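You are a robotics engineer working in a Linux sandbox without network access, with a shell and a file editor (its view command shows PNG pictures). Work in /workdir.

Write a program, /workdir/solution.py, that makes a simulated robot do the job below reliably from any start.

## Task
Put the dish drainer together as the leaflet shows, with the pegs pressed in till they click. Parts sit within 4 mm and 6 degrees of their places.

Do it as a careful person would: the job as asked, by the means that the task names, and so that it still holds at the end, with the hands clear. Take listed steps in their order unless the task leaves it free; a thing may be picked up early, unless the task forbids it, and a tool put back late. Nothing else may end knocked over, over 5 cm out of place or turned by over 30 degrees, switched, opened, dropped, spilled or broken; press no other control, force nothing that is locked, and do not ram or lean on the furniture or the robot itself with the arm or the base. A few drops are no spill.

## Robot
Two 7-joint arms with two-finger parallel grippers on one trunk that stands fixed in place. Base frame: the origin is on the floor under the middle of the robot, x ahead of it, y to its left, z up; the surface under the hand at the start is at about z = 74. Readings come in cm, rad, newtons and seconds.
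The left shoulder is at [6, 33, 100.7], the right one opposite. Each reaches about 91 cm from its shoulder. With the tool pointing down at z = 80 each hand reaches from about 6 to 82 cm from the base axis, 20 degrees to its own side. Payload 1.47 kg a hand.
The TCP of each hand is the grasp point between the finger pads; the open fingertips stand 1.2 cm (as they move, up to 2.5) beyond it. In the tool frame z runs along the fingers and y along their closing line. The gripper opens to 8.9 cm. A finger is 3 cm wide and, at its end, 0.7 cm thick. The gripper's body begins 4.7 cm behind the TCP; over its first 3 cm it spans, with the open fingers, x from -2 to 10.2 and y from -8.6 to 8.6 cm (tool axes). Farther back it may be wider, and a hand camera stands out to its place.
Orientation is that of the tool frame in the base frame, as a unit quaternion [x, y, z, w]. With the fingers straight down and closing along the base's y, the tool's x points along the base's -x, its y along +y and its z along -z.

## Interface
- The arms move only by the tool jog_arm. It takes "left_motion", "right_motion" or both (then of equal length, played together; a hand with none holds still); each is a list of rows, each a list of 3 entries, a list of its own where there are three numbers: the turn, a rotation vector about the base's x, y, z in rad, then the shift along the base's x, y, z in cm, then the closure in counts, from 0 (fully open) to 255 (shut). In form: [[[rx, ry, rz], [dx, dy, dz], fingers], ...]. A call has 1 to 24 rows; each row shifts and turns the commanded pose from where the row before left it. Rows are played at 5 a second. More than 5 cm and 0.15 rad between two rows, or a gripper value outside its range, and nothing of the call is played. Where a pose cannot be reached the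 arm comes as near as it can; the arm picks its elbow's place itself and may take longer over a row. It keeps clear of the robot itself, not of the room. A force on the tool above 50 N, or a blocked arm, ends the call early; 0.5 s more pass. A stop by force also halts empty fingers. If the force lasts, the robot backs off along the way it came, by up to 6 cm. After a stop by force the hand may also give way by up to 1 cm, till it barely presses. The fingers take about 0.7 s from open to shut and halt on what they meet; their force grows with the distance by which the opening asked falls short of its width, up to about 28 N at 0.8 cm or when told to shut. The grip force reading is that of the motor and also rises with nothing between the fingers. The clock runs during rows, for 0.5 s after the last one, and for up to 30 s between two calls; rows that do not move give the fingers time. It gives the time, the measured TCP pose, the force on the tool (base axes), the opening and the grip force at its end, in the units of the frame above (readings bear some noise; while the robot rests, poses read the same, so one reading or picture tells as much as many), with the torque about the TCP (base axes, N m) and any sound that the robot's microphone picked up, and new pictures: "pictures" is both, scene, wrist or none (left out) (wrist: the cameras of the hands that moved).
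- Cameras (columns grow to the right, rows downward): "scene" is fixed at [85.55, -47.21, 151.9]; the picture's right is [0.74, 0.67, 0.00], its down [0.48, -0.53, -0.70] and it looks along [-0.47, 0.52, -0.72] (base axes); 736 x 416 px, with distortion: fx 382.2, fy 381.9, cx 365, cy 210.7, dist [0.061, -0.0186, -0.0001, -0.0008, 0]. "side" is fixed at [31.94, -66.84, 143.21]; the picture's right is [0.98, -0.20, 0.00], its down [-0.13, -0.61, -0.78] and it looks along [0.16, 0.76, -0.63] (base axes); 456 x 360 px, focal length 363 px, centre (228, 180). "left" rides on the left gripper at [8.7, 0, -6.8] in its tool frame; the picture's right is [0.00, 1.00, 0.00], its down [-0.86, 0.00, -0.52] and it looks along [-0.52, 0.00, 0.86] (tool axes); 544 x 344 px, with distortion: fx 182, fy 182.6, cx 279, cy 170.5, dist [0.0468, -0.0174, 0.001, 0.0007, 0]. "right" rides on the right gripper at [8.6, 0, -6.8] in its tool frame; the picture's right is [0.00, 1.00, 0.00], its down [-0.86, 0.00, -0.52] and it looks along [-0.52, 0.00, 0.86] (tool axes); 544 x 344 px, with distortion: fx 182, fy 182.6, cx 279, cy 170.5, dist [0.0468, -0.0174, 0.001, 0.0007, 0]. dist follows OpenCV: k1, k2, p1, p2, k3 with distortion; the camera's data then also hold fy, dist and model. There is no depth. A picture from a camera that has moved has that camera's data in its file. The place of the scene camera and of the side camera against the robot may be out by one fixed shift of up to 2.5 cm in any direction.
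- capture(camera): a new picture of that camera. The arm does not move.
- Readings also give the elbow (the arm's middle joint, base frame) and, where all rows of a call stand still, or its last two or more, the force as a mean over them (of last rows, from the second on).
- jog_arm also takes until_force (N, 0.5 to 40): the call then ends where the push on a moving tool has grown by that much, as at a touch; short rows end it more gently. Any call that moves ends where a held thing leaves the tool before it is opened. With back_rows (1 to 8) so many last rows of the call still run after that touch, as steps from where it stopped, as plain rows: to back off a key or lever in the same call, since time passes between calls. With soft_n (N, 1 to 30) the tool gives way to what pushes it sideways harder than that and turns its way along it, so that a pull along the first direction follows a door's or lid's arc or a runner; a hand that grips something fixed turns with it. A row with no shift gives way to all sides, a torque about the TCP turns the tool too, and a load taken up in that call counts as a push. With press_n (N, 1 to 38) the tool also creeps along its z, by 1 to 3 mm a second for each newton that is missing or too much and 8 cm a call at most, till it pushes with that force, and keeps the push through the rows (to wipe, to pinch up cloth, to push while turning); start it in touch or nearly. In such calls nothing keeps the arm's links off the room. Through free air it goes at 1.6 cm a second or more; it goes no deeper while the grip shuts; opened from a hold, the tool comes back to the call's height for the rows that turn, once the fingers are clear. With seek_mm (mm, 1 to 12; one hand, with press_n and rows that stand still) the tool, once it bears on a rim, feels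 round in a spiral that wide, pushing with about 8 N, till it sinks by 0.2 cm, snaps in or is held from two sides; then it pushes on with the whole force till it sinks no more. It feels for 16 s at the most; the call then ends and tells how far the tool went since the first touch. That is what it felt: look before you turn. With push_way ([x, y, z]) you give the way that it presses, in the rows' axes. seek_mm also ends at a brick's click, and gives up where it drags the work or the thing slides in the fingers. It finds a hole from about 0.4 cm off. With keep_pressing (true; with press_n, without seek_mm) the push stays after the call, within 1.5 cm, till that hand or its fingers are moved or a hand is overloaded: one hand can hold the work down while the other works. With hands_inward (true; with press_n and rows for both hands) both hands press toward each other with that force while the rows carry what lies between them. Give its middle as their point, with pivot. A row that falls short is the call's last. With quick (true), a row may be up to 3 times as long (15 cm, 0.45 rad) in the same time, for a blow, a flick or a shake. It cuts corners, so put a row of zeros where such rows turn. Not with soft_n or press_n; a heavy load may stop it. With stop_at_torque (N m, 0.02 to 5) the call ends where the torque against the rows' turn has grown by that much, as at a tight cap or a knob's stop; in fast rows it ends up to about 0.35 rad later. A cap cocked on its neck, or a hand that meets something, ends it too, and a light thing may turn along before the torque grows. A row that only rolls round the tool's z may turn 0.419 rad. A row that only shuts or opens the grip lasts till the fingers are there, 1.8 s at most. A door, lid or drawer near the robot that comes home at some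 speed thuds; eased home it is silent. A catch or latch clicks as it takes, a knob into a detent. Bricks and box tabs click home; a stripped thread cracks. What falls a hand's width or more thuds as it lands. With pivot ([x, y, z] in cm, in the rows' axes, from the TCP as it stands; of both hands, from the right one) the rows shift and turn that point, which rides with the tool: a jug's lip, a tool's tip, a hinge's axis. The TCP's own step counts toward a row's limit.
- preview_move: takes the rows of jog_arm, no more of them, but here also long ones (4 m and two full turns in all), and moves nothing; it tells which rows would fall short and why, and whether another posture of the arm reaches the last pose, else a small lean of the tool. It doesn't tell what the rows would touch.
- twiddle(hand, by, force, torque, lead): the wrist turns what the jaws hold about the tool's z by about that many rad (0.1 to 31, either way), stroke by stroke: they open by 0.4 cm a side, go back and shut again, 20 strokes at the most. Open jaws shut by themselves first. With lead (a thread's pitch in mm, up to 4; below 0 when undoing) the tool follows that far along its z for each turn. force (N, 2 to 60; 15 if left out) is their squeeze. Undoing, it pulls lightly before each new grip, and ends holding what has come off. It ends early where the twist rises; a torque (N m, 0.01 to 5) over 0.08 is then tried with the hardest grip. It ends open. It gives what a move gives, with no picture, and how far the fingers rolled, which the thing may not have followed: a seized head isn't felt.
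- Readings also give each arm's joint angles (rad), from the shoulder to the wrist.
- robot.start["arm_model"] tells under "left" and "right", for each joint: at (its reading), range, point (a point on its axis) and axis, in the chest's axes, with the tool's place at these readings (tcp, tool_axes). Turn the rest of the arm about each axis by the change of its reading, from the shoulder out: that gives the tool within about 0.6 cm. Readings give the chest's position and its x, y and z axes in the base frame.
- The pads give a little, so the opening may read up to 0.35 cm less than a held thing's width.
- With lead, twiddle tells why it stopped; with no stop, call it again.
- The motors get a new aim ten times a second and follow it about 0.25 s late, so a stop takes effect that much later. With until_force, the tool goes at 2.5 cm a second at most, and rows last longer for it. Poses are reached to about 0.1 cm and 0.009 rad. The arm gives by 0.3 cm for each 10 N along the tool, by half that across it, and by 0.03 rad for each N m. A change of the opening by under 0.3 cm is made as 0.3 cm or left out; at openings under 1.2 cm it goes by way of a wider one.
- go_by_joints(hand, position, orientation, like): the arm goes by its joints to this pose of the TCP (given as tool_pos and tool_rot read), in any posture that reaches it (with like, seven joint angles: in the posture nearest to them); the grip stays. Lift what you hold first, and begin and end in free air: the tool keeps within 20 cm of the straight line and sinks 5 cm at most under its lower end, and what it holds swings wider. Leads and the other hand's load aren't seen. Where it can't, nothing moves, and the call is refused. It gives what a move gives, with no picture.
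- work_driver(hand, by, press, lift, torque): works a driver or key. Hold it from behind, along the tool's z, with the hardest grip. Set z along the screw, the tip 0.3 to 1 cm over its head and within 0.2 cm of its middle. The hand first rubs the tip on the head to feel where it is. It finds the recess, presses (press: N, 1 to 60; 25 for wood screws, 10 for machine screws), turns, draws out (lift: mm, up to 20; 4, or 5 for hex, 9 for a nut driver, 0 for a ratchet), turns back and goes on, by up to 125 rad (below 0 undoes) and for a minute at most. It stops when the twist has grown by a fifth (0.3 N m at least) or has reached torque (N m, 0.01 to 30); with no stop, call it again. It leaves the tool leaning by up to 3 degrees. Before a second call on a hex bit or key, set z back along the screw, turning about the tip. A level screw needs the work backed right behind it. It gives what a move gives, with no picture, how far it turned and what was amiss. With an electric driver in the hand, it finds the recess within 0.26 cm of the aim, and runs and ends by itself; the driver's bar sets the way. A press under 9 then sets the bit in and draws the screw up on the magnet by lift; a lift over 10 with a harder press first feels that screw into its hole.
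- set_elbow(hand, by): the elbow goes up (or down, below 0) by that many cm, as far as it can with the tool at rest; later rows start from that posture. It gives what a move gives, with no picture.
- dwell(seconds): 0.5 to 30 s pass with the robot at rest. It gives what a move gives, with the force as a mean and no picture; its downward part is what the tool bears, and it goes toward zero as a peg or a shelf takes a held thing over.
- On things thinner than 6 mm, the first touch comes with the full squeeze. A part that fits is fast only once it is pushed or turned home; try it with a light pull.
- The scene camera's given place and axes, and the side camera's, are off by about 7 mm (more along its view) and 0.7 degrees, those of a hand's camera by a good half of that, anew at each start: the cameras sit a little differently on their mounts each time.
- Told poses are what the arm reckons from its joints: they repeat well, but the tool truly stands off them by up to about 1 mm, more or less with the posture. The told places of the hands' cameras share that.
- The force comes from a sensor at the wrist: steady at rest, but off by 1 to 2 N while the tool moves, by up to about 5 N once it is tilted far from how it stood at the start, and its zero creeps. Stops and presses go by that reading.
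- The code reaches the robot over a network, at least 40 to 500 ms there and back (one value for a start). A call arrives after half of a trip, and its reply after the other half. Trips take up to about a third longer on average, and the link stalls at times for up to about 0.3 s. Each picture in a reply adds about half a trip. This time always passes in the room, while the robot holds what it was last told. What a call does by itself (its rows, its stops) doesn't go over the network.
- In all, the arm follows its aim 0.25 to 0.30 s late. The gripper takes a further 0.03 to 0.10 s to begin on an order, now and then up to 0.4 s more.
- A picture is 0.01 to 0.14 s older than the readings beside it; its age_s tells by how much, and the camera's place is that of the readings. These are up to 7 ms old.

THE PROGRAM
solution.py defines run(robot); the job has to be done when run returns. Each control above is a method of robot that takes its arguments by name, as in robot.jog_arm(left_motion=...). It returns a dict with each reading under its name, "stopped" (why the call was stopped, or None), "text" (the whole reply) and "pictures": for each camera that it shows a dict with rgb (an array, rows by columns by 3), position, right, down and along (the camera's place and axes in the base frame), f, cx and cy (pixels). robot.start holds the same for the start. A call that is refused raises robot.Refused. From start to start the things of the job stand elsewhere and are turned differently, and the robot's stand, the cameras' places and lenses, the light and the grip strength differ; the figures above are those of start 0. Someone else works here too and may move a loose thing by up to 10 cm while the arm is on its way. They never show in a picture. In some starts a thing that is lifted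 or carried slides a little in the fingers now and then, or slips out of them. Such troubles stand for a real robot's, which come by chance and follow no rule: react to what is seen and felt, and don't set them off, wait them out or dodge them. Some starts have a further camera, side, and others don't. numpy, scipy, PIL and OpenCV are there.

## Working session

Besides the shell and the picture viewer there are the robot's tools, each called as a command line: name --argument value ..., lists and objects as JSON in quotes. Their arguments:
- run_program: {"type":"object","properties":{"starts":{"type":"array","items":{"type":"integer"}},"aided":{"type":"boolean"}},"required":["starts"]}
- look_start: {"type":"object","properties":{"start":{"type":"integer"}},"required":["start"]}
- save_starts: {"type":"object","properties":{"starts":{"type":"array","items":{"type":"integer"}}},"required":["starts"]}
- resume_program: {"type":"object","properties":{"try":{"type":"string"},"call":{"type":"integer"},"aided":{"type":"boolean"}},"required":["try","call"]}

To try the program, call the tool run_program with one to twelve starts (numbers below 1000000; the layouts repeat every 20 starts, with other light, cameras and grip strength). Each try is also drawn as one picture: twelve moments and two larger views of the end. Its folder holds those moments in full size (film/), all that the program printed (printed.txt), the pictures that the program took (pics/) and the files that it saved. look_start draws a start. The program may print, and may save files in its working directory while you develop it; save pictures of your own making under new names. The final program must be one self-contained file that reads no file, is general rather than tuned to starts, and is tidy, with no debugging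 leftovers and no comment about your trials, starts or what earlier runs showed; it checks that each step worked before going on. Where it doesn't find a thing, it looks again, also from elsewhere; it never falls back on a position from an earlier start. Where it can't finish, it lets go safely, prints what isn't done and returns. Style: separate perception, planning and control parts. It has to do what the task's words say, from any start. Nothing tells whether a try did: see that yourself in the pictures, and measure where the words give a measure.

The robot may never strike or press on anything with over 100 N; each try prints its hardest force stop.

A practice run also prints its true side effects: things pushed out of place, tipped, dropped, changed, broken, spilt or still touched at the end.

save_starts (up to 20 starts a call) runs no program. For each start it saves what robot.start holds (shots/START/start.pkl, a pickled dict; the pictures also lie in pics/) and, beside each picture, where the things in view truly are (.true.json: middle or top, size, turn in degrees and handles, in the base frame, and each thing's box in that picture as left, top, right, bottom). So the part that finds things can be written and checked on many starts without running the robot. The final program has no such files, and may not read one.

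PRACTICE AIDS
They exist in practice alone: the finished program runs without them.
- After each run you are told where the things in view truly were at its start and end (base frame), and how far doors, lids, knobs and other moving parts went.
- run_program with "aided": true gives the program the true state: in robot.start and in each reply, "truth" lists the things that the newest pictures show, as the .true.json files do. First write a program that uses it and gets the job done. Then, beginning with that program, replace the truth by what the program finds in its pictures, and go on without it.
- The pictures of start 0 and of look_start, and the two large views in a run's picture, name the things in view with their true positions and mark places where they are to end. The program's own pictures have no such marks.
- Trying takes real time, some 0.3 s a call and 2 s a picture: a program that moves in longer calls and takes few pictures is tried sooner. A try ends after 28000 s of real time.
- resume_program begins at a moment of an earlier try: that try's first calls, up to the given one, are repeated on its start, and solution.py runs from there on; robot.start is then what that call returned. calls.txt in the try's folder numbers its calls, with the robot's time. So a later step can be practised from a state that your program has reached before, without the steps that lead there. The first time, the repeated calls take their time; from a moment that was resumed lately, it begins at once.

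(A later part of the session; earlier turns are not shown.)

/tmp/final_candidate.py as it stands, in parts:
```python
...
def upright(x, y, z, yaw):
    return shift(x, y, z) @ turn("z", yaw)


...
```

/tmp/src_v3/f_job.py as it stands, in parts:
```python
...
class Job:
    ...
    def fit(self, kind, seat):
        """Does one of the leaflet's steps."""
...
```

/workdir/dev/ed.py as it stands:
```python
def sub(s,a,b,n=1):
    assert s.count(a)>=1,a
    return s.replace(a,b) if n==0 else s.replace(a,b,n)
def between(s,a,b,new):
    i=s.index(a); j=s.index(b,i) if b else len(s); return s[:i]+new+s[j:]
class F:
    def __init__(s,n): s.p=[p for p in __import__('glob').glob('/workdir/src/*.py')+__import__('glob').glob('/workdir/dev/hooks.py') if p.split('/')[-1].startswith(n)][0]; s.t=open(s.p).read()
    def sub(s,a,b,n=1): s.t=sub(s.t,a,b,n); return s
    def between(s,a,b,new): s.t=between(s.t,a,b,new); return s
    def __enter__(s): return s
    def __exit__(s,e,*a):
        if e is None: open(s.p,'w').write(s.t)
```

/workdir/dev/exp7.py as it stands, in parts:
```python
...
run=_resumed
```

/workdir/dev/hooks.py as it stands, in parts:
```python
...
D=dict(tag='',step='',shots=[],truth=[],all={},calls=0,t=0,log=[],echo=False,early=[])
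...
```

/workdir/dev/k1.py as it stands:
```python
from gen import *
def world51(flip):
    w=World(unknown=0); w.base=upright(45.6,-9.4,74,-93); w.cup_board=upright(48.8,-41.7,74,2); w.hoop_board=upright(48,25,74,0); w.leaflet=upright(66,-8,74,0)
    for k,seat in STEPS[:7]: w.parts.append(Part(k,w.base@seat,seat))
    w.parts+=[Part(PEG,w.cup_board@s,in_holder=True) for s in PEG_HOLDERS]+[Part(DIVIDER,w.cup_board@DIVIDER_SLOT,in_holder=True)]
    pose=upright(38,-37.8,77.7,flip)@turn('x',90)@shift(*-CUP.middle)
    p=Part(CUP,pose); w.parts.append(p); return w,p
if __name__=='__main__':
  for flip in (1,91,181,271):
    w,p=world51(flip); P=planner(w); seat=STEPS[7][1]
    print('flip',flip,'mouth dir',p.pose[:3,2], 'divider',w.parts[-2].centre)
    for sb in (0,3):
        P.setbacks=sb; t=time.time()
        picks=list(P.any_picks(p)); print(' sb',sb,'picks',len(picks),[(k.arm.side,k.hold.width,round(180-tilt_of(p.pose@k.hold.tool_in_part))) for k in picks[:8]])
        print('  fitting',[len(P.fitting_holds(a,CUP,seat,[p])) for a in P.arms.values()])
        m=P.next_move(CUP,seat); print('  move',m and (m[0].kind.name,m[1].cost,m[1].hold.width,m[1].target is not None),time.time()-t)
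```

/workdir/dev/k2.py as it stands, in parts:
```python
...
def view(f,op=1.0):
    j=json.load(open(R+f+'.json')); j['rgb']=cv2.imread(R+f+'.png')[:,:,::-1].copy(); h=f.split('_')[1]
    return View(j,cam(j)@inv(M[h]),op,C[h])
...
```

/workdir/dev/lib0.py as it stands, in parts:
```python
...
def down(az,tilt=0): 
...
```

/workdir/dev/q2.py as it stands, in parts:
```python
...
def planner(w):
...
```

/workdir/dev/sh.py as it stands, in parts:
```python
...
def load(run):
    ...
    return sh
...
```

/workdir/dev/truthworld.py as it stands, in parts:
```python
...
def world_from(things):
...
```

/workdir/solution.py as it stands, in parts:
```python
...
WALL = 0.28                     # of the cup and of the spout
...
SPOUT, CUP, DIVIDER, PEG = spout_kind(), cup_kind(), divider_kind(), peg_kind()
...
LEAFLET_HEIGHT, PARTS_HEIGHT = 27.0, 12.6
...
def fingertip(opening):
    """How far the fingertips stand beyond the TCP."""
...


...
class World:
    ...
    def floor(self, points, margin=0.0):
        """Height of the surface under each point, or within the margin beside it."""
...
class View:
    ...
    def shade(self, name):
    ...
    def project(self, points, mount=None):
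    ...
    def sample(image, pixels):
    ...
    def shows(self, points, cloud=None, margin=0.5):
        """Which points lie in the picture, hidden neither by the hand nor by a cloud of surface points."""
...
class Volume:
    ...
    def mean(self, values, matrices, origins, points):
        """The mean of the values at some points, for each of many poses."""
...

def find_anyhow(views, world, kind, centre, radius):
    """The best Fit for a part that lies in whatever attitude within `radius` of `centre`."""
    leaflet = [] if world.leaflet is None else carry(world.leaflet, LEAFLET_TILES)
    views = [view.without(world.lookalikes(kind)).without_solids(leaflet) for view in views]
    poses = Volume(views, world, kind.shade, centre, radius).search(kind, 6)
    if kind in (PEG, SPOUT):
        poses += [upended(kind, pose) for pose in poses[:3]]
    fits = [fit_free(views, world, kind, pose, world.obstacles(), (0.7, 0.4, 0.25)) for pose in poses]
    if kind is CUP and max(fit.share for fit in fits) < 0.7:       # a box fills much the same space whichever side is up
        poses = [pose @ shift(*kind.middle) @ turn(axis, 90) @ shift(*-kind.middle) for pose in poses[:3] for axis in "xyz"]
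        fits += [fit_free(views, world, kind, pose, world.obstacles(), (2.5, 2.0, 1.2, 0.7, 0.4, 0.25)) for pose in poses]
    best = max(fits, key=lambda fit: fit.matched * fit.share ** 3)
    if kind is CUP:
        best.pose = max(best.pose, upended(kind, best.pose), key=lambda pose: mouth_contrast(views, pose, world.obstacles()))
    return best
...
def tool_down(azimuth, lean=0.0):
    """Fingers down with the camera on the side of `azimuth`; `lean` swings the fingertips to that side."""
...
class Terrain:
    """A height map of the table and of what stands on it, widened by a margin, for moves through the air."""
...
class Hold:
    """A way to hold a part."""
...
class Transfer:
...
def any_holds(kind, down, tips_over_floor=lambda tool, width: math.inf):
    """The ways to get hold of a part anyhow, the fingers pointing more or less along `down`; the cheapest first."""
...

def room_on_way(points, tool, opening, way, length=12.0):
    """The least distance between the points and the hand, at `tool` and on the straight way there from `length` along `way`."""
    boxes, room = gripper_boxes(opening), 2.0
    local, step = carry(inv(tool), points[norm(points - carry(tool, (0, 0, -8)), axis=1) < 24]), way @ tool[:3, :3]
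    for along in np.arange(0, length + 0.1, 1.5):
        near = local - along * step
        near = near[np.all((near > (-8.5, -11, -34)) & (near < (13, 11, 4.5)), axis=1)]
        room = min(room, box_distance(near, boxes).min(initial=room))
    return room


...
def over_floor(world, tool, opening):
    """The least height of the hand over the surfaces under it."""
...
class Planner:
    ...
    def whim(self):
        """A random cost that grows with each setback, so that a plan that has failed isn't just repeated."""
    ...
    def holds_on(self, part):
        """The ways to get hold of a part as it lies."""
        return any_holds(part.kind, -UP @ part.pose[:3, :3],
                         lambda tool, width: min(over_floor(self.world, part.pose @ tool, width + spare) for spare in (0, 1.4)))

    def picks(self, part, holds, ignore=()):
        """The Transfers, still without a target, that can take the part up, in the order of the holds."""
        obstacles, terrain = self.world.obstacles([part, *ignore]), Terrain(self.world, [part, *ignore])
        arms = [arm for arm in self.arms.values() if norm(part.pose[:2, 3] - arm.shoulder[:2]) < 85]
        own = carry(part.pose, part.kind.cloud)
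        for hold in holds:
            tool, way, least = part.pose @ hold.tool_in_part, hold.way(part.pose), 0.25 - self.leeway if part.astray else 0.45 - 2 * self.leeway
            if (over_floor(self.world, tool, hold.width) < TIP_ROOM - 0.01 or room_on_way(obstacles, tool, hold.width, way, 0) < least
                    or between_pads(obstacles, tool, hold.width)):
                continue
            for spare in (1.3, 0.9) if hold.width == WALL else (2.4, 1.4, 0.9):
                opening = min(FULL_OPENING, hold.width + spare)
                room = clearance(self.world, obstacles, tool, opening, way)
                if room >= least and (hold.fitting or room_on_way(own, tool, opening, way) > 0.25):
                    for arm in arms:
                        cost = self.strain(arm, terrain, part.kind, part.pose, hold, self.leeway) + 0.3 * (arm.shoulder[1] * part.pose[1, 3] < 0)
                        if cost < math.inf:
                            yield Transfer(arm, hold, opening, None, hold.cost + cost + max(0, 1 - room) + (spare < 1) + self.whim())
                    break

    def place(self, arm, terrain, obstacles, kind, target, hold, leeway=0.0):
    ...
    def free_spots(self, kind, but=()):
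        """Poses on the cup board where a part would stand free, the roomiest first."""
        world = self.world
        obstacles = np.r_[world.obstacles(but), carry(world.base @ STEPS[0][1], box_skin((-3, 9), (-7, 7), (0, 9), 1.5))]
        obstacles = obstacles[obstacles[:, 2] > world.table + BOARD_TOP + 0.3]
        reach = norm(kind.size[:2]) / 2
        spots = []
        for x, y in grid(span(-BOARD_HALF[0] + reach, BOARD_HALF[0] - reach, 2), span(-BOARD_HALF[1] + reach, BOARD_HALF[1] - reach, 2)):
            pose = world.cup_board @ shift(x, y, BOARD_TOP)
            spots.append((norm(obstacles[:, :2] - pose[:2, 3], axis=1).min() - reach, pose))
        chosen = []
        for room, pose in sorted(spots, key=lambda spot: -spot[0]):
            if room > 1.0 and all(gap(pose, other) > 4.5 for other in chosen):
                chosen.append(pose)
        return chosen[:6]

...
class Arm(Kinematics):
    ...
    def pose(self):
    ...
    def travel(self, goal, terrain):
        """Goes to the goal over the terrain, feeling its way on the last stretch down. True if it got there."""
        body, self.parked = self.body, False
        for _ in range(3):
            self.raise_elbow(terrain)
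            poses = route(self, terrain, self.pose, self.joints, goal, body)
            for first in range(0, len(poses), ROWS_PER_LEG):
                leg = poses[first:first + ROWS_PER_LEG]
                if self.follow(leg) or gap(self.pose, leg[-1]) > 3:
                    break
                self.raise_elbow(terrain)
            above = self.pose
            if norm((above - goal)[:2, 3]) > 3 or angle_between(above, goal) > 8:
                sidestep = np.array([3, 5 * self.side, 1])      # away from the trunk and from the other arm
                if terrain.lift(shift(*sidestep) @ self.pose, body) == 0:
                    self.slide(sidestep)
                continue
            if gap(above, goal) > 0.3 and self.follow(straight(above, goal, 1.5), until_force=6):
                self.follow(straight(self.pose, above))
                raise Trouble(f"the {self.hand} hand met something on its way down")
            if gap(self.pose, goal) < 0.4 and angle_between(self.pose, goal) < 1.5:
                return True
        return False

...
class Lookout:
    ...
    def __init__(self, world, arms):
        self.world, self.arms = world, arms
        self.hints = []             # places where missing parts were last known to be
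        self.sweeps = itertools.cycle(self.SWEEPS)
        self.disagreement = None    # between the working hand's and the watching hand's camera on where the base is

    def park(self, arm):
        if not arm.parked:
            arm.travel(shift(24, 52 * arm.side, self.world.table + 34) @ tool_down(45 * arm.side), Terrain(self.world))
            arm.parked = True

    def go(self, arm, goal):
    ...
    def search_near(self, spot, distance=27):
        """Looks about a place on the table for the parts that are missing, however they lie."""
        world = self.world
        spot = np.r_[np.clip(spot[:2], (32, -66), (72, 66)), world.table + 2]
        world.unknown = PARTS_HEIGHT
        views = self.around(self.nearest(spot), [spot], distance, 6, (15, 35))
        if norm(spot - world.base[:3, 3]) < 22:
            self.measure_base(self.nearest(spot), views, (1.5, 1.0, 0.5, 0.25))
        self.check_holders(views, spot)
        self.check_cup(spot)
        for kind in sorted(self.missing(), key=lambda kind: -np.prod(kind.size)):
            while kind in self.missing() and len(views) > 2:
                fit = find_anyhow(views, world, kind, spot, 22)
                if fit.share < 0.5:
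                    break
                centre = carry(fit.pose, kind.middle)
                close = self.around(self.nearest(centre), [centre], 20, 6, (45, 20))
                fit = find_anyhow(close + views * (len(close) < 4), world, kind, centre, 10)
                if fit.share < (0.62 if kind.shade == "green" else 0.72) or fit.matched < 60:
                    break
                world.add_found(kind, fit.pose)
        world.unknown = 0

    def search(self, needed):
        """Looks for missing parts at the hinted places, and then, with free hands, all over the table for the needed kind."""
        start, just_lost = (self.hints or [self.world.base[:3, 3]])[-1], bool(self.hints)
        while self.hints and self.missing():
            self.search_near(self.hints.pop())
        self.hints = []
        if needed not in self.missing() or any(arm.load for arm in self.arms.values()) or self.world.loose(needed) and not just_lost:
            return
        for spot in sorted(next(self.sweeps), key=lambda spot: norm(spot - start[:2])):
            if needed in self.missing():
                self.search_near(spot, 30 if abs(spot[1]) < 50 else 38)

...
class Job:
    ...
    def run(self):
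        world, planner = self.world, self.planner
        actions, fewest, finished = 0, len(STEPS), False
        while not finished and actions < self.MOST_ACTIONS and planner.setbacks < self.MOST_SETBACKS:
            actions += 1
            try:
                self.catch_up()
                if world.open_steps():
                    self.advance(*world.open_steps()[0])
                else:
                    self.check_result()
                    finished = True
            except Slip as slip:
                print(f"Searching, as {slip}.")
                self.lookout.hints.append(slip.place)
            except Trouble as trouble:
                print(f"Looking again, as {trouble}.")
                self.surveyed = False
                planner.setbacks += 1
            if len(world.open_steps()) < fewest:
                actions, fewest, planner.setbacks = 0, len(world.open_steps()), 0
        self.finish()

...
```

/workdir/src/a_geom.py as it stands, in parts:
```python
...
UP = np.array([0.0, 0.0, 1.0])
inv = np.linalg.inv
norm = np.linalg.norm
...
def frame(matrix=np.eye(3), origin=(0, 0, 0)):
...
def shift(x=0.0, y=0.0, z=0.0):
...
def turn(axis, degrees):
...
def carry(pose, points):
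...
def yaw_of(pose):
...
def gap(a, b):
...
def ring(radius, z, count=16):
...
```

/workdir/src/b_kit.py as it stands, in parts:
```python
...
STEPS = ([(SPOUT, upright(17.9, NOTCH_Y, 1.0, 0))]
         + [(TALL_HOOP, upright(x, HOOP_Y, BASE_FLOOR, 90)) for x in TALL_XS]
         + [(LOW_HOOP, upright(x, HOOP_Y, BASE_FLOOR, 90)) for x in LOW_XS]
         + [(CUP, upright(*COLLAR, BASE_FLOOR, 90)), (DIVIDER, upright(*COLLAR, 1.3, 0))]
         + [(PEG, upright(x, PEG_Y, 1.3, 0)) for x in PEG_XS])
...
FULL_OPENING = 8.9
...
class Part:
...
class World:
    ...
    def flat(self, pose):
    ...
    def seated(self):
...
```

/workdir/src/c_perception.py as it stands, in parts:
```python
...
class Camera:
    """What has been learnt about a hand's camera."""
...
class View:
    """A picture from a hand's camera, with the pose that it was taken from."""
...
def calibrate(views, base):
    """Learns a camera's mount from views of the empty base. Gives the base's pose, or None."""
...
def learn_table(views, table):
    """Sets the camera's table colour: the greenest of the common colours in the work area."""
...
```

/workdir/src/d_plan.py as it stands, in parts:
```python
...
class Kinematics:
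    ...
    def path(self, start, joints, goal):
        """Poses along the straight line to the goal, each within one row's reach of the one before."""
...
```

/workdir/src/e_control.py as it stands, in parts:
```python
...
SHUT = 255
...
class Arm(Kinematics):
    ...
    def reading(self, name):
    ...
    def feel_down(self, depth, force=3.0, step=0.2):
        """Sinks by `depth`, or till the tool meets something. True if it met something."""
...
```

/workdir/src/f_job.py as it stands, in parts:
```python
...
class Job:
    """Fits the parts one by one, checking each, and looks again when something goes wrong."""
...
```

```bash
cd /workdir; cp -r src /tmp/src_041; cp solution.py /tmp/solution_041.py; PYTHONPATH=dev python3 - <<'E'
from ed import F
with F('d_') as f:
    f.sub('''def room_on_way(points, tool''','''def mouth_holds(down):
    """The ways to get hold of the cup when it lies on a wide side: by a side wall, with a finger slanting in under the upper wall."""
    up, found = np.array([0, -math.copysign(1, down[1]), 0]), []
    for wall, slant, side in itertools.product((4.36, -4.36), (20, 30, 40), (1, -1)) if abs(down[1]) > 0.8 else ():
        sine, cosine = math.sin(math.radians(slant)), math.cos(math.radians(slant))
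        fingers, inward = -cosine * up - sine * UP, sine * up - cosine * UP
        corner = (wall, 0, CUP.size[2]) + 2.5 * up - 0.35 * inward + (4.7 - 3.35 * sine) / cosine * fingers     # of the pad, inside the cup
        tool = frame(np.c_[side * inward, np.cross(fingers, side * inward), fingers], corner - 1.5 * inward - fingertip(WALL) * fingers)
        found.append(Hold(tool, corner - 0.5 * inward - 0.8 * fingers, WALL, 2 + abs(slant - 33) / 15, False, True))
    return found


def room_on_way(points, tool''')
    f.sub('''        return any_holds(part.kind, -UP @ part.pose[:3, :3],
                         lambda tool, width: min(over_floor(self.world, part.pose @ tool, width + spare) for spare in (0, 1.4)))
''','''        down = -UP @ part.pose[:3, :3]
        holds = any_holds(part.kind, down, lambda tool, width: min(over_floor(self.world, part.pose @ tool, width + spare) for spare in (0, 1.4)))
        return holds + (mouth_holds(down) if part.kind is CUP else [])
''')
    f.sub('''                        if cost < math.inf:
                            yield Transfer(arm, hold, opening, None, hold.cost + cost + max(0, 1 - room) + (spare < 1) + self.whim())
''','''                        if cost < math.inf:
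                            cramped = max(0, 1 - room) + 12 * max(0, 0.3 - room) + (spare < 1)
                            yield Transfer(arm, hold, opening, None, hold.cost + cost + cramped + self.whim())
''')
with F('c_') as f:
    f.sub('''def find_anyhow(''','''def on_work_table(views, world, place):
    """True if the views show the work table, or the things known to be on it, round a place; False for the furniture beside it."""
    points = ring(8.0, world.table, 32) + (*place[:2], 0)
    bare = points[world.floor(points) == world.table]
    shades = np.concatenate([view.sample(view.shade("table"), view.project(bare[view.shows(bare)])) for view in views] + [[0]])
    return len(points) - len(bare) * (1 - shades.mean()) > 0.25 * len(points)


def find_anyhow(''')
with F('f_') as f:
    f.sub('''                if fit.share < 0.5:
                    break
                centre = carry(fit.pose, kind.middle)
''','''                centre = carry(fit.pose, kind.middle)
                if fit.share < 0.5 or not on_work_table(views, world, centre):
                    break
''')
    f.sub('''            arm.travel(shift(24, 52 * arm.side, self.world.table + 34) @ tool_down(45 * arm.side), Terrain(self.world))
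            arm.parked = True
''','''            place = shift(24, 52 * arm.side, self.world.table + 34) @ tool_down(45 * arm.side)
            arm.travel(place, Terrain(self.world))
            arm.parked = gap(arm.pose, place) < 15
''')
    f.sub('''        world = self.world
        world.unknown = LEAFLET_HEIGHT
''','''        world = self.world
        for arm in self.arms.values() if world.leaflet is not None else ():     # far out, an arm can't rise as high as the leaflet
            world.unknown = PARTS_HEIGHT
            self.park(arm)
        world.unknown = LEAFLET_HEIGHT
''')
    f.sub('''    def search(self, needed):
        """Looks for missing parts at the hinted places, and then, with free hands, all over the table for the needed kind."""
        start, just_lost = (self.hints or [self.world.base[:3, 3]])[-1], bool(self.hints)
''','''    def note_loss(self, place):
        self.hints.append(place)
        self.just_lost = True

    def search(self, needed):
        """Looks for missing parts at the hinted places, and then, with free hands, all over the table for the needed kind."""
        start, just_lost, self.just_lost = (self.hints or [self.world.base[:3, 3]])[-1], self.just_lost, False
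''')
    f.sub('''        self.sweeps = itertools''','''        self.just_lost = False      # a part has got away since the last search
        self.sweeps = itertools''')
    f.sub("self.lookout.hints.append(slip.place)","self.lookout.note_loss(slip.place)")
with F('e_') as f:
    f.sub("sidestep = np.array([3, 5 * self.side, 1])      # away from the trunk and from the other arm",
          "sidestep = np.array([3 if above[0, 3] < 50 else -3, 5 * self.side, 1])      # to an easy reach, and away from the other arm")
E
grep -n "def ring" -A4 src/a_geom.py; cd dev; export OMP_NUM_THREADS=1; python3 k1.py
```

```text
100:def ring(radius, z, count=16):
101-    a = np.arange(count) * 2 * math.pi / count
102-    return np.c_[radius * np.cos(a), radius * np.sin(a), np.full(count, z)]
103-
104-
flip 1 mouth dir [ 0. -1.  0.] divider [ 39.  -47.5  80.5]
 sb 0 picks 0 []
  fitting [24, 24]
  move None 17.045876502990723
 sb 3 picks 0 []
  fitting [24, 24]
  move None 17.786835432052612
flip 91 mouth dir [1. 0. 0.] divider [ 39.  -47.5  80.5]
 sb 0 picks 2 [(-1.0, 0.28, 20), (-1.0, 0.28, 20)]
  fitting [24, 24]
  move ('cup', np.float64(7.007064877954676), 0.28, False) 11.886949062347412
 sb 3 picks 2 [(-1.0, 0.28, 20), (-1.0, 0.28, 20)]
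  fitting [24, 24]
  move ('cup', np.float64(9.349619579562209), 0.28, False) 10.79489541053772
flip 181 mouth dir [-0.  1.  0.] divider [ 39.  -47.5  80.5]
 sb 0 picks 23 [(1.0, 0.28, 30), (-1.0, 0.28, 30), (1.0, 0.28, 30), (-1.0, 0.28, 30), (1.0, 0.28, 30), (-1.0, 0.28, 30), (1.0, 0.28, 30), (-1.0, 0.28, 30)]
  fitting [24, 24]
  move ('cup', np.float64(5.958340948229832), 0.28, False) 12.797773599624634
 sb 3 picks 24 [(1.0, 0.28, 30), (-1.0, 0.28, 30), (1.0, 0.28, 30), (-1.0, 0.28, 30), (1.0, 0.28, 30), (-1.0, 0.28, 30), (1.0, 0.28, 30), (-1.0, 0.28, 30)]
  fitting [24, 24]
  move ('cup', np.float64(7.344313209197795), 0.28, False) 13.428709983825684
flip 271 mouth dir [-1. -0.  0.] divider [ 39.  -47.5  80.5]
 sb 0 picks 2 [(1.0, 0.28, 20), (1.0, 0.28, 20)]
  fitting [24, 24]
  move ('cup', np.float64(7.148695169215159), 0.28, False) 9.425140142440796
 sb 3 picks 4 [(1.0, 0.28, 30), (1.0, 0.28, 30), (1.0, 0.28, 20), (1.0, 0.28, 20)]
  fitting [24, 24]
  move ('cup', np.float64(8.615966905621038), 0.28, False) 11.474990367889404
```

```bash
cd /workdir/dev; export OMP_NUM_THREADS=1; cat > mkres2.py <<'E'
import glob,json,pickle,time,sys,os,re
exec(''.join(open('/workdir/'+f).read() for f in ['src/a_geom.py','src/b_kit.py','src/c_perception.py','src/d_plan.py','dev/truthworld.py']))
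def dbg(*a): pass
RUN,S,N,HX,HY,STOP=sys.argv[1:7]; N=int(N)
st=pickle.load(open(f'/workdir/shots/{S}/start.pkl','rb'))
def cam(j): return frame(Rotation.from_matrix(np.c_[j['right'],j['down'],j['along']]).as_matrix(),j['position'])
M={h:inv(frame(Rotation.from_quat(st[h+'_tool_rot']).as_matrix(),st[h+'_tool_pos']))@cam(st['pictures'][h]) for h in('left','right')}
C={h:Camera() for h in M}
R=f'/workdir/runs/{RUN}/pics/'
fs=sorted([os.path.basename(f)[:-5] for f in glob.glob(R+'*.json') if '000_' not in f[len(R):len(R)+4]],key=lambda f:int(f.split('_')[0]))
def view(f,op=1.0):
    j=json.load(open(R+f+'.json')); j['rgb']=cv2.imread(R+f+'.png')[:,:,::-1].copy(); h=f.split('_')[1]
    return View(j,cam(j)@inv(M[h]),op,C[h])
w=world_from([t for f in glob.glob(f'/workdir/shots/{S}/pics/*.true.json') for t in json.load(open(f))['things']])
base=w.base
for h in ('right','left'):
    vs=[view(f,8.9) for f in fs[:34] if h in f]; learn_table(vs[:3],74)
    vs=[v for v in vs if norm(v.eye-base[:3,3])<30][:7]
    base=calibrate(vs,base); print(h,len(vs),base[:3,3],yaw_of(base))
L=lambda x:np.asarray(x).tolist()
open('/workdir/dev/exp7.py','w').write(f'''
def _resumed(robot):
    job=Job(robot); w=job.world; A=np.array
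    w.base=w.flat(A({L(base)})); w.hoop_board=A({L(w.hoop_board)}); w.cup_board=A({L(w.cup_board)}); w.leaflet=A({L(w.leaflet)})
    if w.cup_board[0,0]<0: w.cup_board=w.cup_board@turn('z',180)
    if w.leaflet[0,0]<0: w.leaflet=w.leaflet@shift(19.3)@turn('z',180)
    for k,seat in STEPS[:{N}]: w.parts.append(Part(k,w.base@seat,seat))
    w.unknown=PARTS_HEIGHT; D['world']=w; job.lookout.hints=[A([{HX},{HY},76.])]
    cams={ {h:(L(c.mount),L(c.table)) for h,c in C.items()}!r}
    for h,arm in job.arms.items():
        arm.camera=Camera(A(cams[h][0]),A(cams[h][1]),True)
        arm.closure=int(np.clip(round(SHUT*(1-arm.opening/FULL_OPENING)),0,SHUT))
    catch=job.catch_up
    class Stop(BaseException): pass
    def catch_up():
        if len(w.seated())>={STOP} or job.planner.setbacks>=2: raise Stop()
        catch()
    job.catch_up=catch_up
    try: job.run()
    except Stop: pass
_run=_resumed
''')
E
python3 mkres2.py 041_start57 57 1 59.6 -1.7 2; cat > /tmp/l2.py <<'E'
import glob,json,numpy as np,os,sys
fs=sorted(glob.glob('pics/*.json'),key=lambda f:int(os.path.basename(f).split('_')[0]))
cap=[l.split() for l in open('calls.txt') if 'capture' in l]
fs=[f for f in fs if not f.startswith('pics/000_')]
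for f,c in zip(fs,cap):
    j=json.load(open(f)); r,d,a=[np.array(j[k]) for k in('right','down','along')]
    x=-0.857*d-0.515*a; z=-0.515*d+0.857*a
    tcp=np.array(j['position'])-8.65*x+6.8*z
    if int(sys.argv[1])<=int(c[0])<=int(sys.argv[2]): print(f,c[0],c[1],tcp.round(1))
E
cd ../runs/041_start57; python3 /tmp/l2.py 780 810;  cd ../041_start51; python3 /tmp/l2.py 440 520 | grep right; cd /workdir; cat build.sh; tail -12 dev/hooks.py
```

```text
right 7 [60.88798376 -1.69039983 73.90827527] -2.5868821626389975
left 7 [60.93242415 -1.7177176  73.94994126] -2.651467998675382
pics/842_left.json 781 1311.0 [57.  31.2 89.6]
pics/844_left.json 783 1314.2 [56.8 33.1 85. ]
pics/851_left.json 790 1321.7 [56.6 32.9 88.4]
pics/857_left.json 796 1334.3 [54.9  0.9 94.8]
pics/859_left.json 798 1337.3 [51.8 -4.3 94.1]
pics/861_left.json 800 1340.1 [53.   1.8 94.7]
pics/863_left.json 802 1343.0 [54.9  0.5 94.8]
pics/865_left.json 804 1345.6 [52.6 -0.2 94.8]
pics/868_left.json 806 1348.6 [52.6  5.7 94.2]
pics/492_right.json 444 711.3 [ 52.7 -29.7  91.6]
pics/503_right.json 455 725.1 [ 52.7 -29.7  91.6]
pics/530_right.json 481 769.1 [ 39.4 -26.3  91.3]
pics/538_right.json 488 780.7 [ 39.4 -26.3  91.3]
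pics/565_right.json 514 823.9 [ 51.4 -32.   91.2]
#!/bin/bash
cd /workdir
if [ "$1" = final ]; then cat src/*.py | grep -v '#DBG' > solution.py; else cat src/*.py dev/truthworld.py $1 dev/hooks.py > solution.py; fi
python3 -c "import solution" && wc -l solution.py
class Spy:
    def __init__(s,r): s.r=r; s.start=r.start; s.Refused=r.Refused
    def __getattr__(s,n): return getattr(s.r,n)
    def capture(s,**k):
        r=s.r.capture(**k); D['truth']=r.get('truth') or []; return r
_run=run
def run(robot):
    try: _run(Spy(robot))
    except Exception: dbg(traceback.format_exc()); raise
    finally:
        dbg('END t',D['t'],'calls',D['calls'],'pics',len(D['shots']))
        pickle.dump(D['shots'],open('shots.pkl','wb')); open('log.txt','w').write('\n'.join(D['log'])+'\n')
```

```bash
cd /workdir/dev; export OMP_NUM_THREADS=1; sed -i 's/^_run=_resumed/run=_resumed/' mkres2.py; python3 mkres2.py 041_start57 57 1 59.6 -1.7 2; cd ..; PYTHONPATH=dev python3 - <<'E'
from ed import F
with F('f_') as f:
    f.sub('''                arm.feel_down(1.3, step=0.1)
''','''                dbg(' before floor', over_floor(self.world, arm.pose, arm.opening), arm.reading('contact_force'), arm.opening, self.link.readings['time'])  #DBG
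                arm.feel_down(1.3, step=0.1)
                dbg('   ', self.link.readings['stopped'], self.link.readings['time'])  #DBG
''')
E
./build.sh dev/exp7.py
```

```text
right 7 [60.88798376 -1.69039983 73.90827527] -2.5868821626389975
left 7 [60.93242415 -1.7177176  73.94994126] -2.651467998675382
2784 solution.py
```

resume_program --try "041_start57" --call 796 --aided true

```text
start 57: the program crashed; ended at 1335 s after 0 calls; force stops 0; side effects: drainer hoop3 on the floor; picture: runs/043_start57/film.png
truly, at the start (base frame, cm): drainer base middle [60.8, -1.7, 75.6], turned -3.0 degrees; tall hoop middle [70.2, 43.3, 79.8], turned -80.0 degrees; tall hoop middle [72.8, 28.6, 79.8], turned -80.0 degrees; tall hoop middle [56.5, 33.2, 79.8], turned -80.0 degrees; tall hoop middle [57.9, 25.9, 79.8], turned -80.0 degrees; low hoop middle [71.5, 35.9, 78.1], turned -80.0 degrees; low hoop middle [55.2, 40.6, 78.1], turned -80.0 degrees; cutlery cup middle [46.5, -23.0, 79.6], turned 52.0 degrees; cup divider middle [50.4, -38.3, 80.5], turned -92.0 degrees; drain spout middle [61.8, -31.6, 76.0], turned -80.0 degrees; glass peg middle [71.8, -25.5, 80.8], turned 88.0 degrees; glass peg middle [71.6, -32.0, 80.8], turned 88.0 degrees; glass peg middle [71.4, -38.5, 80.8], turned 88.0 degrees
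truly, at the end (base frame, cm): drainer base middle [60.9, -1.7, 75.6], turned -3.0 degrees; tall hoop middle [70.2, 43.3, 79.8], turned -80.0 degrees; tall hoop middle [72.8, 28.6, 79.8], turned -80.0 degrees; tall hoop middle [59.5, -1.6, 75.2], turned -75.0 degrees; tall hoop middle [14.6, 59.1, 0.3], turned -128.0 degrees; low hoop middle [71.5, 35.9, 78.1], turned -80.0 degrees; low hoop middle [55.2, 40.6, 78.1], turned -80.0 degrees; cutlery cup middle [46.5, -23.0, 79.6], turned 52.0 degrees; cup divider middle [50.4, -38.3, 80.5], turned -92.0 degrees; drain spout middle [78.5, -8.0, 75.9], turned -3.0 degrees; glass peg middle [71.8, -25.5, 80.8], turned 88.0 degrees; glass peg middle [71.6, -32.0, 80.8], turned 88.0 degrees; glass peg middle [71.4, -38.5, 80.8], turned 88.0 degrees; cutlery cup board middle [60.6, -33.1, 75.7], turned -92.0 degrees; hoop board middle [64.0, 34.6, 75.6], turned -80.0 degrees; leaflet middle [94.0, 1.0, 87.3], turned -87.0 degrees
truly, parts that move: pizza box right front ear turns from 90 (shut) to 0 (open) degrees: -0 at the start, -0 to -0 on the way, -0 at the end; pizza box inner wall turns from 90 (shut) to 0 (open) degrees: 0 at the start, 0 to 0 on the way, 0 at the end
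Traceback (most recent call last):
  File "solution.py", line 2780, in run
    try: _run(Spy(robot))
         ~~~~^^^^^^^^^^^^
  File "solution.py", line 2695, in _resumed
    if w.cup_board[0,0]<0: w.cup_board=w.cup_board@turn('z',180)
       ~~~~~~~~~~~^^^^^
IndexError: too many indices for array: array is 0-dimensional, but 2 were indexed
```

```bash
cd /workdir/dev; export OMP_NUM_THREADS=1; python3 - <<'E'
s=open('mkres2.py').read()
s=s.replace("base=w.base\n","base=w.base\nif S=='57': w.cup_board=upright(60.6,-33.1,74,-2); w.hoop_board=upright(64,34.6,74,10); w.leaflet=upright(94,1,74,3)@shift(-9.65)\nif S=='51': w.cup_board=upright(48.8,-41.7,74,2)\nprint(w.cup_board,w.hoop_board,w.leaflet)\n")
open('mkres2.py','w').write(s)
E
python3 mkres2.py 041_start57 57 1 59.6 -1.7 2; cd ..; ./build.sh dev/exp7.py
```

```text
[[ 9.99390827e-01  3.48994967e-02  0.00000000e+00  6.06000000e+01]
 [-3.48994967e-02  9.99390827e-01  0.00000000e+00 -3.31000000e+01]
 [ 0.00000000e+00  0.00000000e+00  1.00000000e+00  7.40000000e+01]
 [ 0.00000000e+00  0.00000000e+00  0.00000000e+00  1.00000000e+00]] [[ 0.98480775 -0.17364818  0.         64.        ]
 [ 0.17364818  0.98480775  0.         34.6       ]
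 [ 0.          0.          1.         74.        ]
 [ 0.          0.          0.          1.        ]] [[ 9.98629535e-01 -5.23359562e-02  0.00000000e+00  8.43632250e+01]
 [ 5.23359562e-02  9.98629535e-01  0.00000000e+00  4.94958022e-01]
 [ 0.00000000e+00  0.00000000e+00  1.00000000e+00  7.40000000e+01]
 [ 0.00000000e+00  0.00000000e+00  0.00000000e+00  1.00000000e+00]]
right 7 [60.88798376 -1.69039983 73.90827527] -2.5868821626389975
left 7 [60.93242415 -1.7177176  73.94994126] -2.651467998675382
2784 solution.py
```

resume_program --try "041_start57" --call 796 --aided true

```text
start 57: the program ran to its end; ended at 3255 s after 1116 calls; force stops 0; side effects: drainer hoop1 on the floor; drainer hoop3 on the floor; picture: runs/044_start57/film.png
truly, at the start (base frame, cm): drainer base middle [60.8, -1.7, 75.6], turned -3.0 degrees; tall hoop middle [70.2, 43.3, 79.8], turned -80.0 degrees; tall hoop middle [72.8, 28.6, 79.8], turned -80.0 degrees; tall hoop middle [56.5, 33.2, 79.8], turned -80.0 degrees; tall hoop middle [57.9, 25.9, 79.8], turned -80.0 degrees; low hoop middle [71.5, 35.9, 78.1], turned -80.0 degrees; low hoop middle [55.2, 40.6, 78.1], turned -80.0 degrees; cutlery cup middle [46.5, -23.0, 79.6], turned 52.0 degrees; cup divider middle [50.4, -38.3, 80.5], turned -92.0 degrees; drain spout middle [61.8, -31.6, 76.0], turned -80.0 degrees; glass peg middle [71.8, -25.5, 80.8], turned 88.0 degrees; glass peg middle [71.6, -32.0, 80.8], turned 88.0 degrees; glass peg middle [71.4, -38.5, 80.8], turned 88.0 degrees
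truly, at the end (base frame, cm): drainer base middle [60.9, -1.7, 75.6], turned -3.0 degrees; tall hoop middle [47.5, 1.9, 79.8], turned 177.0 degrees; tall hoop middle [58.6, 54.0, 0.3], turned -159.0 degrees; tall hoop middle [59.6, -1.9, 75.2], turned 3.0 degrees; tall hoop middle [14.6, 59.1, 0.3], turned -128.0 degrees; low hoop middle [71.5, 35.8, 78.1], turned -80.0 degrees; low hoop middle [55.2, 40.6, 78.1], turned -80.0 degrees; cutlery cup middle [46.5, -23.0, 79.6], turned 52.0 degrees; cup divider middle [50.4, -38.3, 80.5], turned -92.0 degrees; drain spout middle [78.5, -8.0, 75.9], turned -3.0 degrees; glass peg middle [71.8, -25.5, 80.8], turned 88.0 degrees; glass peg middle [71.6, -32.0, 80.8], turned 88.0 degrees; glass peg middle [71.4, -38.5, 80.8], turned 88.0 degrees; hoop board middle [64.0, 34.5, 75.6], turned -80.0 degrees; cutlery cup board middle [60.6, -33.1, 75.7], turned -92.0 degrees; leaflet middle [94.0, 1.0, 87.3], turned -87.0 degrees
truly, parts that move: pizza box right front ear turns from 90 (shut) to 0 (open) degrees: -0 at the start, -0 to -0 on the way, -0 at the end
Searching, as the tall hoop slipped out of the fingers.
Searching, as the tall hoop slipped out of the fingers.
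Looking again, as the fingers missed the tall hoop.
```

```bash
cd /workdir; grep -v anyhow runs/044_start57/log.txt | grep -v "holder\| base \|rect" | cut -c1-230 | head -120
```

```text
leaflet 1.677 [84.  0.] 3.0
board 384 504 [ 60.55 -33.14  73.73] -1.701
 free cup 1.46 [ 46.05 -22.64] [(265, 289, 0)]
 free cup 0.89 [ 43.55 -20.64] [(265, 289, 0), (265, 289, 0)]
 free cup 0.76 [ 48.55 -24.64] [(265, 289, 0), (265, 289, 0)]
 free cup 0.48 [ 45.55 -25.64] [(265, 289, 0), (95, 317, 0)]
board 429 481 [64.09 34.55 73.76] 10.167
   peg [ 71.81 -25.47  75.1 ] T d=[-0.01 -0.03  0.  ] yaw=0.0 tilt=0/0.0
   peg [ 71.61 -31.97  75.1 ] T d=[-0.01 -0.04  0.  ] yaw=0.0 tilt=0/0.0
   peg [ 71.42 -38.46  75.1 ] T d=[-0.02 -0.04  0.  ] yaw=0.0 tilt=0/0.0
   divider [ 50.43 -38.34  74.9 ] T d=[0.04 0.03 0.  ] yaw=-0.3 tilt=0/0.0
   cup [ 46.45 -23.01  74.9 ] T d=[-0.04 -0.04 -0.05] yaw=-0.2 tilt=0/0.0
   low hoop [55.29 40.59 74.9 ] T d=[-0.08  0.03 -0.  ] yaw=-0.2 tilt=0/0.0
   tall hoop [72.89 28.51 74.9 ] T d=[-0.08  0.11 -0.  ] yaw=-0.2 tilt=0/0.0
   low hoop [71.57 35.89 74.9 ] T d=[-0.07  0.02 -0.  ] yaw=-0.2 tilt=0/0.0
   tall hoop [70.25 43.27 74.9 ] T d=[-0.04  0.04 -0.  ] yaw=-0.2 tilt=0/0.0
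   leaflet [-0.39 -0.48]
== 1tal_ left cost 0.0 lean 20 w 0.6 at [0.  0.  9.5] fitting True aside False t 1488.2 call 85
 part pre 24 29 [-0.01  0.   -0.  ] T d=[-0.07  0.11  0.  ] yaw=-0.3 tilt=0/0.0
   latest 25 31
 part at 47 57 [ 0.04  0.   -0.01] T d=[-0.11  0.11  0.02] yaw=-0.5 tilt=0/0.2
   latest 25 30
 grip 0.55 26.8 [ 0.1 -0.3 -0.1]
  STOP 99 lift stopped in row 5 (left hand): the held thing left the tool; the commanded pose is now the measured one 0.0 2.99 [72.87, 28.65, 88.47] [24.11, -51.93, 108.01]
TROUBLE 1tal_lift the tall hoop slipped out of the fingers call 99
== 1tal_ left cost 0.0 lean 18 w 0.6 at [0.  0.  9.5] fitting True aside False t 1966.8 call 375
  FLIP True 378 see jog_arm left [63.74, 32.23, 93.32] [-1.154, -0.757, 0.215, 2.33, 0.15, 1.564, -0.215] [-2.295, -0.531, 2.07, 1.765, 0.724, 1.098, 1.504]
  UNTWIST left [-2.33 -0.    2.42  1.7   0.01  1.44 -1.05] 0.085
  UNTWISTED [-2.22 -0.    2.31  1.7   0.    1.45 -0.01]
  UNTWIST left [-2.33 -0.    2.4   1.7  -0.    1.45 -1.04] 0.021
  UNTWISTED [-2.22 -0.01  2.29  1.69  0.    1.45 -0.01]
 part see 109 123 [ 0.01 -0.   -0.06] T d=[ 0.09 -0.06  0.09] yaw=-0.0 tilt=2/2.3
   latest 45 48
  UNTWIST left [-2.17  0.    2.23  1.7  -0.    1.44 -1.04] 0.062
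  UNTWISTED [-2.07  0.    2.13  1.7  -0.    1.44  0.  ]
 part pre 147 171 [-0.    0.01 -0.03] T d=[ 0.09 -0.07  0.07] yaw=-0.1 tilt=2/2.3
   latest 41 48
 part at 182 215 [ 0.01 -0.01 -0.04] T d=[ 0.08 -0.06  0.08] yaw=-0.2 tilt=2/2.4
   latest 34 43
 grip 0.55 26.7 [-0.4  0.5  0.5]
 held lift 0.55 prior T d=[0.02 0.08 0.12] yaw=-0.3 tilt=2/2.4 19/31 -> T d=[0.02 0.07 0.11] yaw=-0.4 tilt=2/2.5
  HEARD thud call 427 hover
  STOP 427 hover stopped in row 4 (left hand): the held thing left the tool; the commanded pose is now the measured one 0.0 2.99 [53.88, 29.56, 108.3] [23.97, -51.99, 107.99]
TROUBLE 1tal_hover the tall hoop slipped out of the fingers call 427
  HEARD thud, thud call 428 search
  UNTWIST left [-2.72  0.    2.79  1.71  0.    1.44 -1.04] 0.046
  UNTWISTED [-2.59  0.    2.67  1.7  -0.    1.44  0.  ]
  UNTWIST left [-2.24  0.    2.28  1.7   0.    1.44 -1.05] 0.056
  UNTWISTED [-2.14  0.01  2.18  1.71 -0.    1.44  0.01]
  UNTWIST left [-2.32 -0.    2.48  1.7   0.    1.45 -1.05] 0.089
  UNTWISTED [-2.21  0.    2.37  1.7   0.    1.44 -0.  ]
  UNTWIST left [-2.08  0.01  2.13  1.71 -0.01  1.44 -1.04] 0.043
  UNTWISTED [-1.99 -0.    2.03  1.7   0.    1.44 -0.  ]
  UNTWIST left [-2.39  0.01  2.4   1.7  -0.01  1.44 -1.04] 0.064
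  UNTWISTED [-2.28  0.    2.29  1.7  -0.01  1.44 -0.  ]
  UNTWIST left [-2.06 -0.01  2.13  1.69  0.01  1.45 -1.05] 0.03
  UNTWISTED [-1.96  0.    2.04  1.7  -0.    1.44  0.  ]
  UNTWIST left [-2.13 -0.01  2.1   1.69  0.01  1.45 -1.05] 0.033
  UNTWISTED [-2.03  0.    2.01  1.7  -0.    1.44 -0.  ]
  UNTWIST left [-2.22  0.    2.3   1.7   0.    1.44 -1.04] 0.062
  UNTWISTED [-2.11  0.01  2.2   1.71 -0.01  1.44  0.  ]
  UNTWIST left [-1.85 -0.    2.06  1.7   0.    1.44 -1.05] 0.134
  UNTWISTED [-1.76  0.01  1.98  1.7  -0.01  1.44  0.  ]
  UNTWIST left [-2.36  0.    2.49  1.71 -0.    1.44 -1.05] 0.132
  UNTWISTED [-2.25 -0.    2.38  1.7   0.    1.44 -0.  ]
  UNTWIST left [-2.07  0.01  2.27  1.71 -0.01  1.43 -1.04] 0.156
  UNTWISTED [-1.97  0.    2.17  1.7  -0.    1.44  0.  ]
  UNTWIST left [-1.85  0.01  2.2   1.71 -0.01  1.43 -1.04] 0.094
  UNTWISTED [-1.76 -0.01  2.1   1.69  0.01  1.45 -0.01]
  UNTWIST left [-1.78  0.02  1.99  1.71 -0.02  1.44 -1.04] 0.119
  UNTWISTED [-1.7  -0.    1.89  1.7   0.    1.45  0.  ]
  UNTWIST left [-2.06  0.    2.2   1.7  -0.    1.44 -1.05] 0.132
  UNTWISTED [-1.97 -0.    2.1   1.7   0.    1.45  0.  ]
  UNTWIST left [-2.32 -0.    2.56  1.7   0.    1.45 -1.05] 0.065
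  UNTWISTED [-2.2   0.    2.45  1.7  -0.01  1.44  0.  ]
  UNTWIST left [-2.31  0.01  2.45  1.71 -0.01  1.43 -1.04] 0.125
  UNTWISTED [-2.2   0.    2.34  1.7   0.    1.44 -0.  ]
  UNTWIST left [-2.37  0.    2.49  1.7   0.    1.44 -1.04] 0.026
  UNTWISTED [-2.26  0.    2.38  1.7  -0.    1.44  0.  ]
  UNTWIST left [-2.31  0.    2.46  1.7  -0.    1.44 -1.04] 0.064
  UNTWISTED [-2.2   0.    2.35  1.7   0.    1.44  0.  ]
  UNTWIST left [-2.29  0.    2.35  1.7   0.    1.45 -1.05] 0.089
  UNTWISTED [-2.18  0.    2.24  1.7   0.    1.45  0.  ]
  FLIP False 623 search jog_arm left [49.02, 53.79, 108.67] [-2.251, 0.133, 1.883, 1.768, -0.126, 1.396, -0.695] [-2.149, 0.04, 1.724, 1.705, -0.04, 1.436, -1.019]
  UNTWIST left [-2.15  0.04  1.73  1.71 -0.04  1.44 -1.02] 0.038
  UNTWISTED [-2.06 -0.    1.62  1.7   0.    1.44 -0.  ]
== 1tal_ left cost 6.3 lean 0 w 0.6 at [2.5 0.  9.5] fitting False aside False t 2705.0 call 812
 part see 115 149 [-0.04  0.05  0.06] T d=[ 0.01 -0.02 -0.09] yaw=-50.9 tilt=90/90.2
   latest 42 53
 part pre 141 189 [-0.01  0.1   0.  ] T d=[ 0.02 -0.02 -0.09] yaw=-51.0 tilt=90/90.0
   latest 28 40
 part at 167 222 [-0.01  0.13 -0.  ] T d=[ 0.02 -0.02 -0.09] yaw=-51.0 tilt=90/89.8
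   latest 24 33
 grip 0.0 21.5 [0.8 0.  2.6]
TROUBLE 1tal_at the fingers missed the tall hoop call 846
leaflet 1.635 [84.  1.] 3.0
board 377 505 [ 60.56 -33.13  73.72] -1.707
 free cup 1.46 [ 46.06 -22.63] [(269, 291, 0)]
 free cup 0.89 [ 43.56 -20.63] [(269, 291, 0), (269, 291, 0)]
 free cup 0.76 [ 48.56 -24.63] [(269, 291, 0), (269, 291, 0)]
 free cup 0.48 [ 45.56 -25.63] [(269, 291, 0), (101, 318, 0)]
board 445 483 [64.08 34.49 73.77] 10.024
   peg [ 71.82 -25.47  75.1 ] T d=[-0.01 -0.03  0.  ] yaw=0.0 tilt=0/0.0
   peg [ 71.62 -31.96  75.1 ] T d=[-0.02 -0.04  0.  ] yaw=0.0 tilt=0/0.0
   peg [ 71.43 -38.46  75.1 ] T d=[-0.03 -0.04  0.  ] yaw=0.0 tilt=0/0.0
   divider [ 50.43 -38.33  74.9 ] T d=[0.03 0.03 0.  ] yaw=-0.3 tilt=0/0.0
   cup [ 46.45 -23.    74.9 ] T d=[-0.03 -0.03 -0.05] yaw=-0.3 tilt=0/0.0
   low hoop [55.29 40.55 74.9 ] T d=[-0.08  0.06 -0.  ] yaw=-0.0 tilt=0/0.0
   low hoop [71.56 35.81 74.9 ] T d=[-0.07 -0.   -0.  ] yaw=-0.0 tilt=0/0.0
   tall hoop [70.26 43.2  74.9 ] T d=[-0.06  0.01 -0.  ] yaw=-0.0 tilt=0/0.0
   leaflet [-0.34  0.52]
  FLIP True 916 search jog_arm right [59.95, -0.43, 95.0] [-1.271, -0.134, 1.609, 1.962, 0.115, 1.215, 1.817] [-1.998, -0.845, 2.121, 1.197, 0.654, 1.47, 2.051]
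  UNTWIST right [-2.   -0.    2.54  1.7   0.01  1.44  1.05] 0.158
  UNTWISTED [-1.9   0.    2.44  1.7   0.    1.44 -0.  ]
  UNTWIST right [-2.    0.01  2.45  1.71 -0.01  1.44  1.05] 0.065
  UNTWISTED [-1.9  -0.01  2.34  1.7   0.    1.45 -0.01]
  UNTWIST right [-1.99  0.    2.53  1.71  0.    1.44  1.05] 0.023
  UNTWISTED [-1.88  0.    2.43  1.7  -0.    1.44  0.  ]
  UNTWIST right [-1.77 -0.    2.31  1.7   0.    1.44  1.05] 0.048
  UNTWISTED [-1.68 -0.    2.22  1.7   0.    1.44 -0.  ]
```

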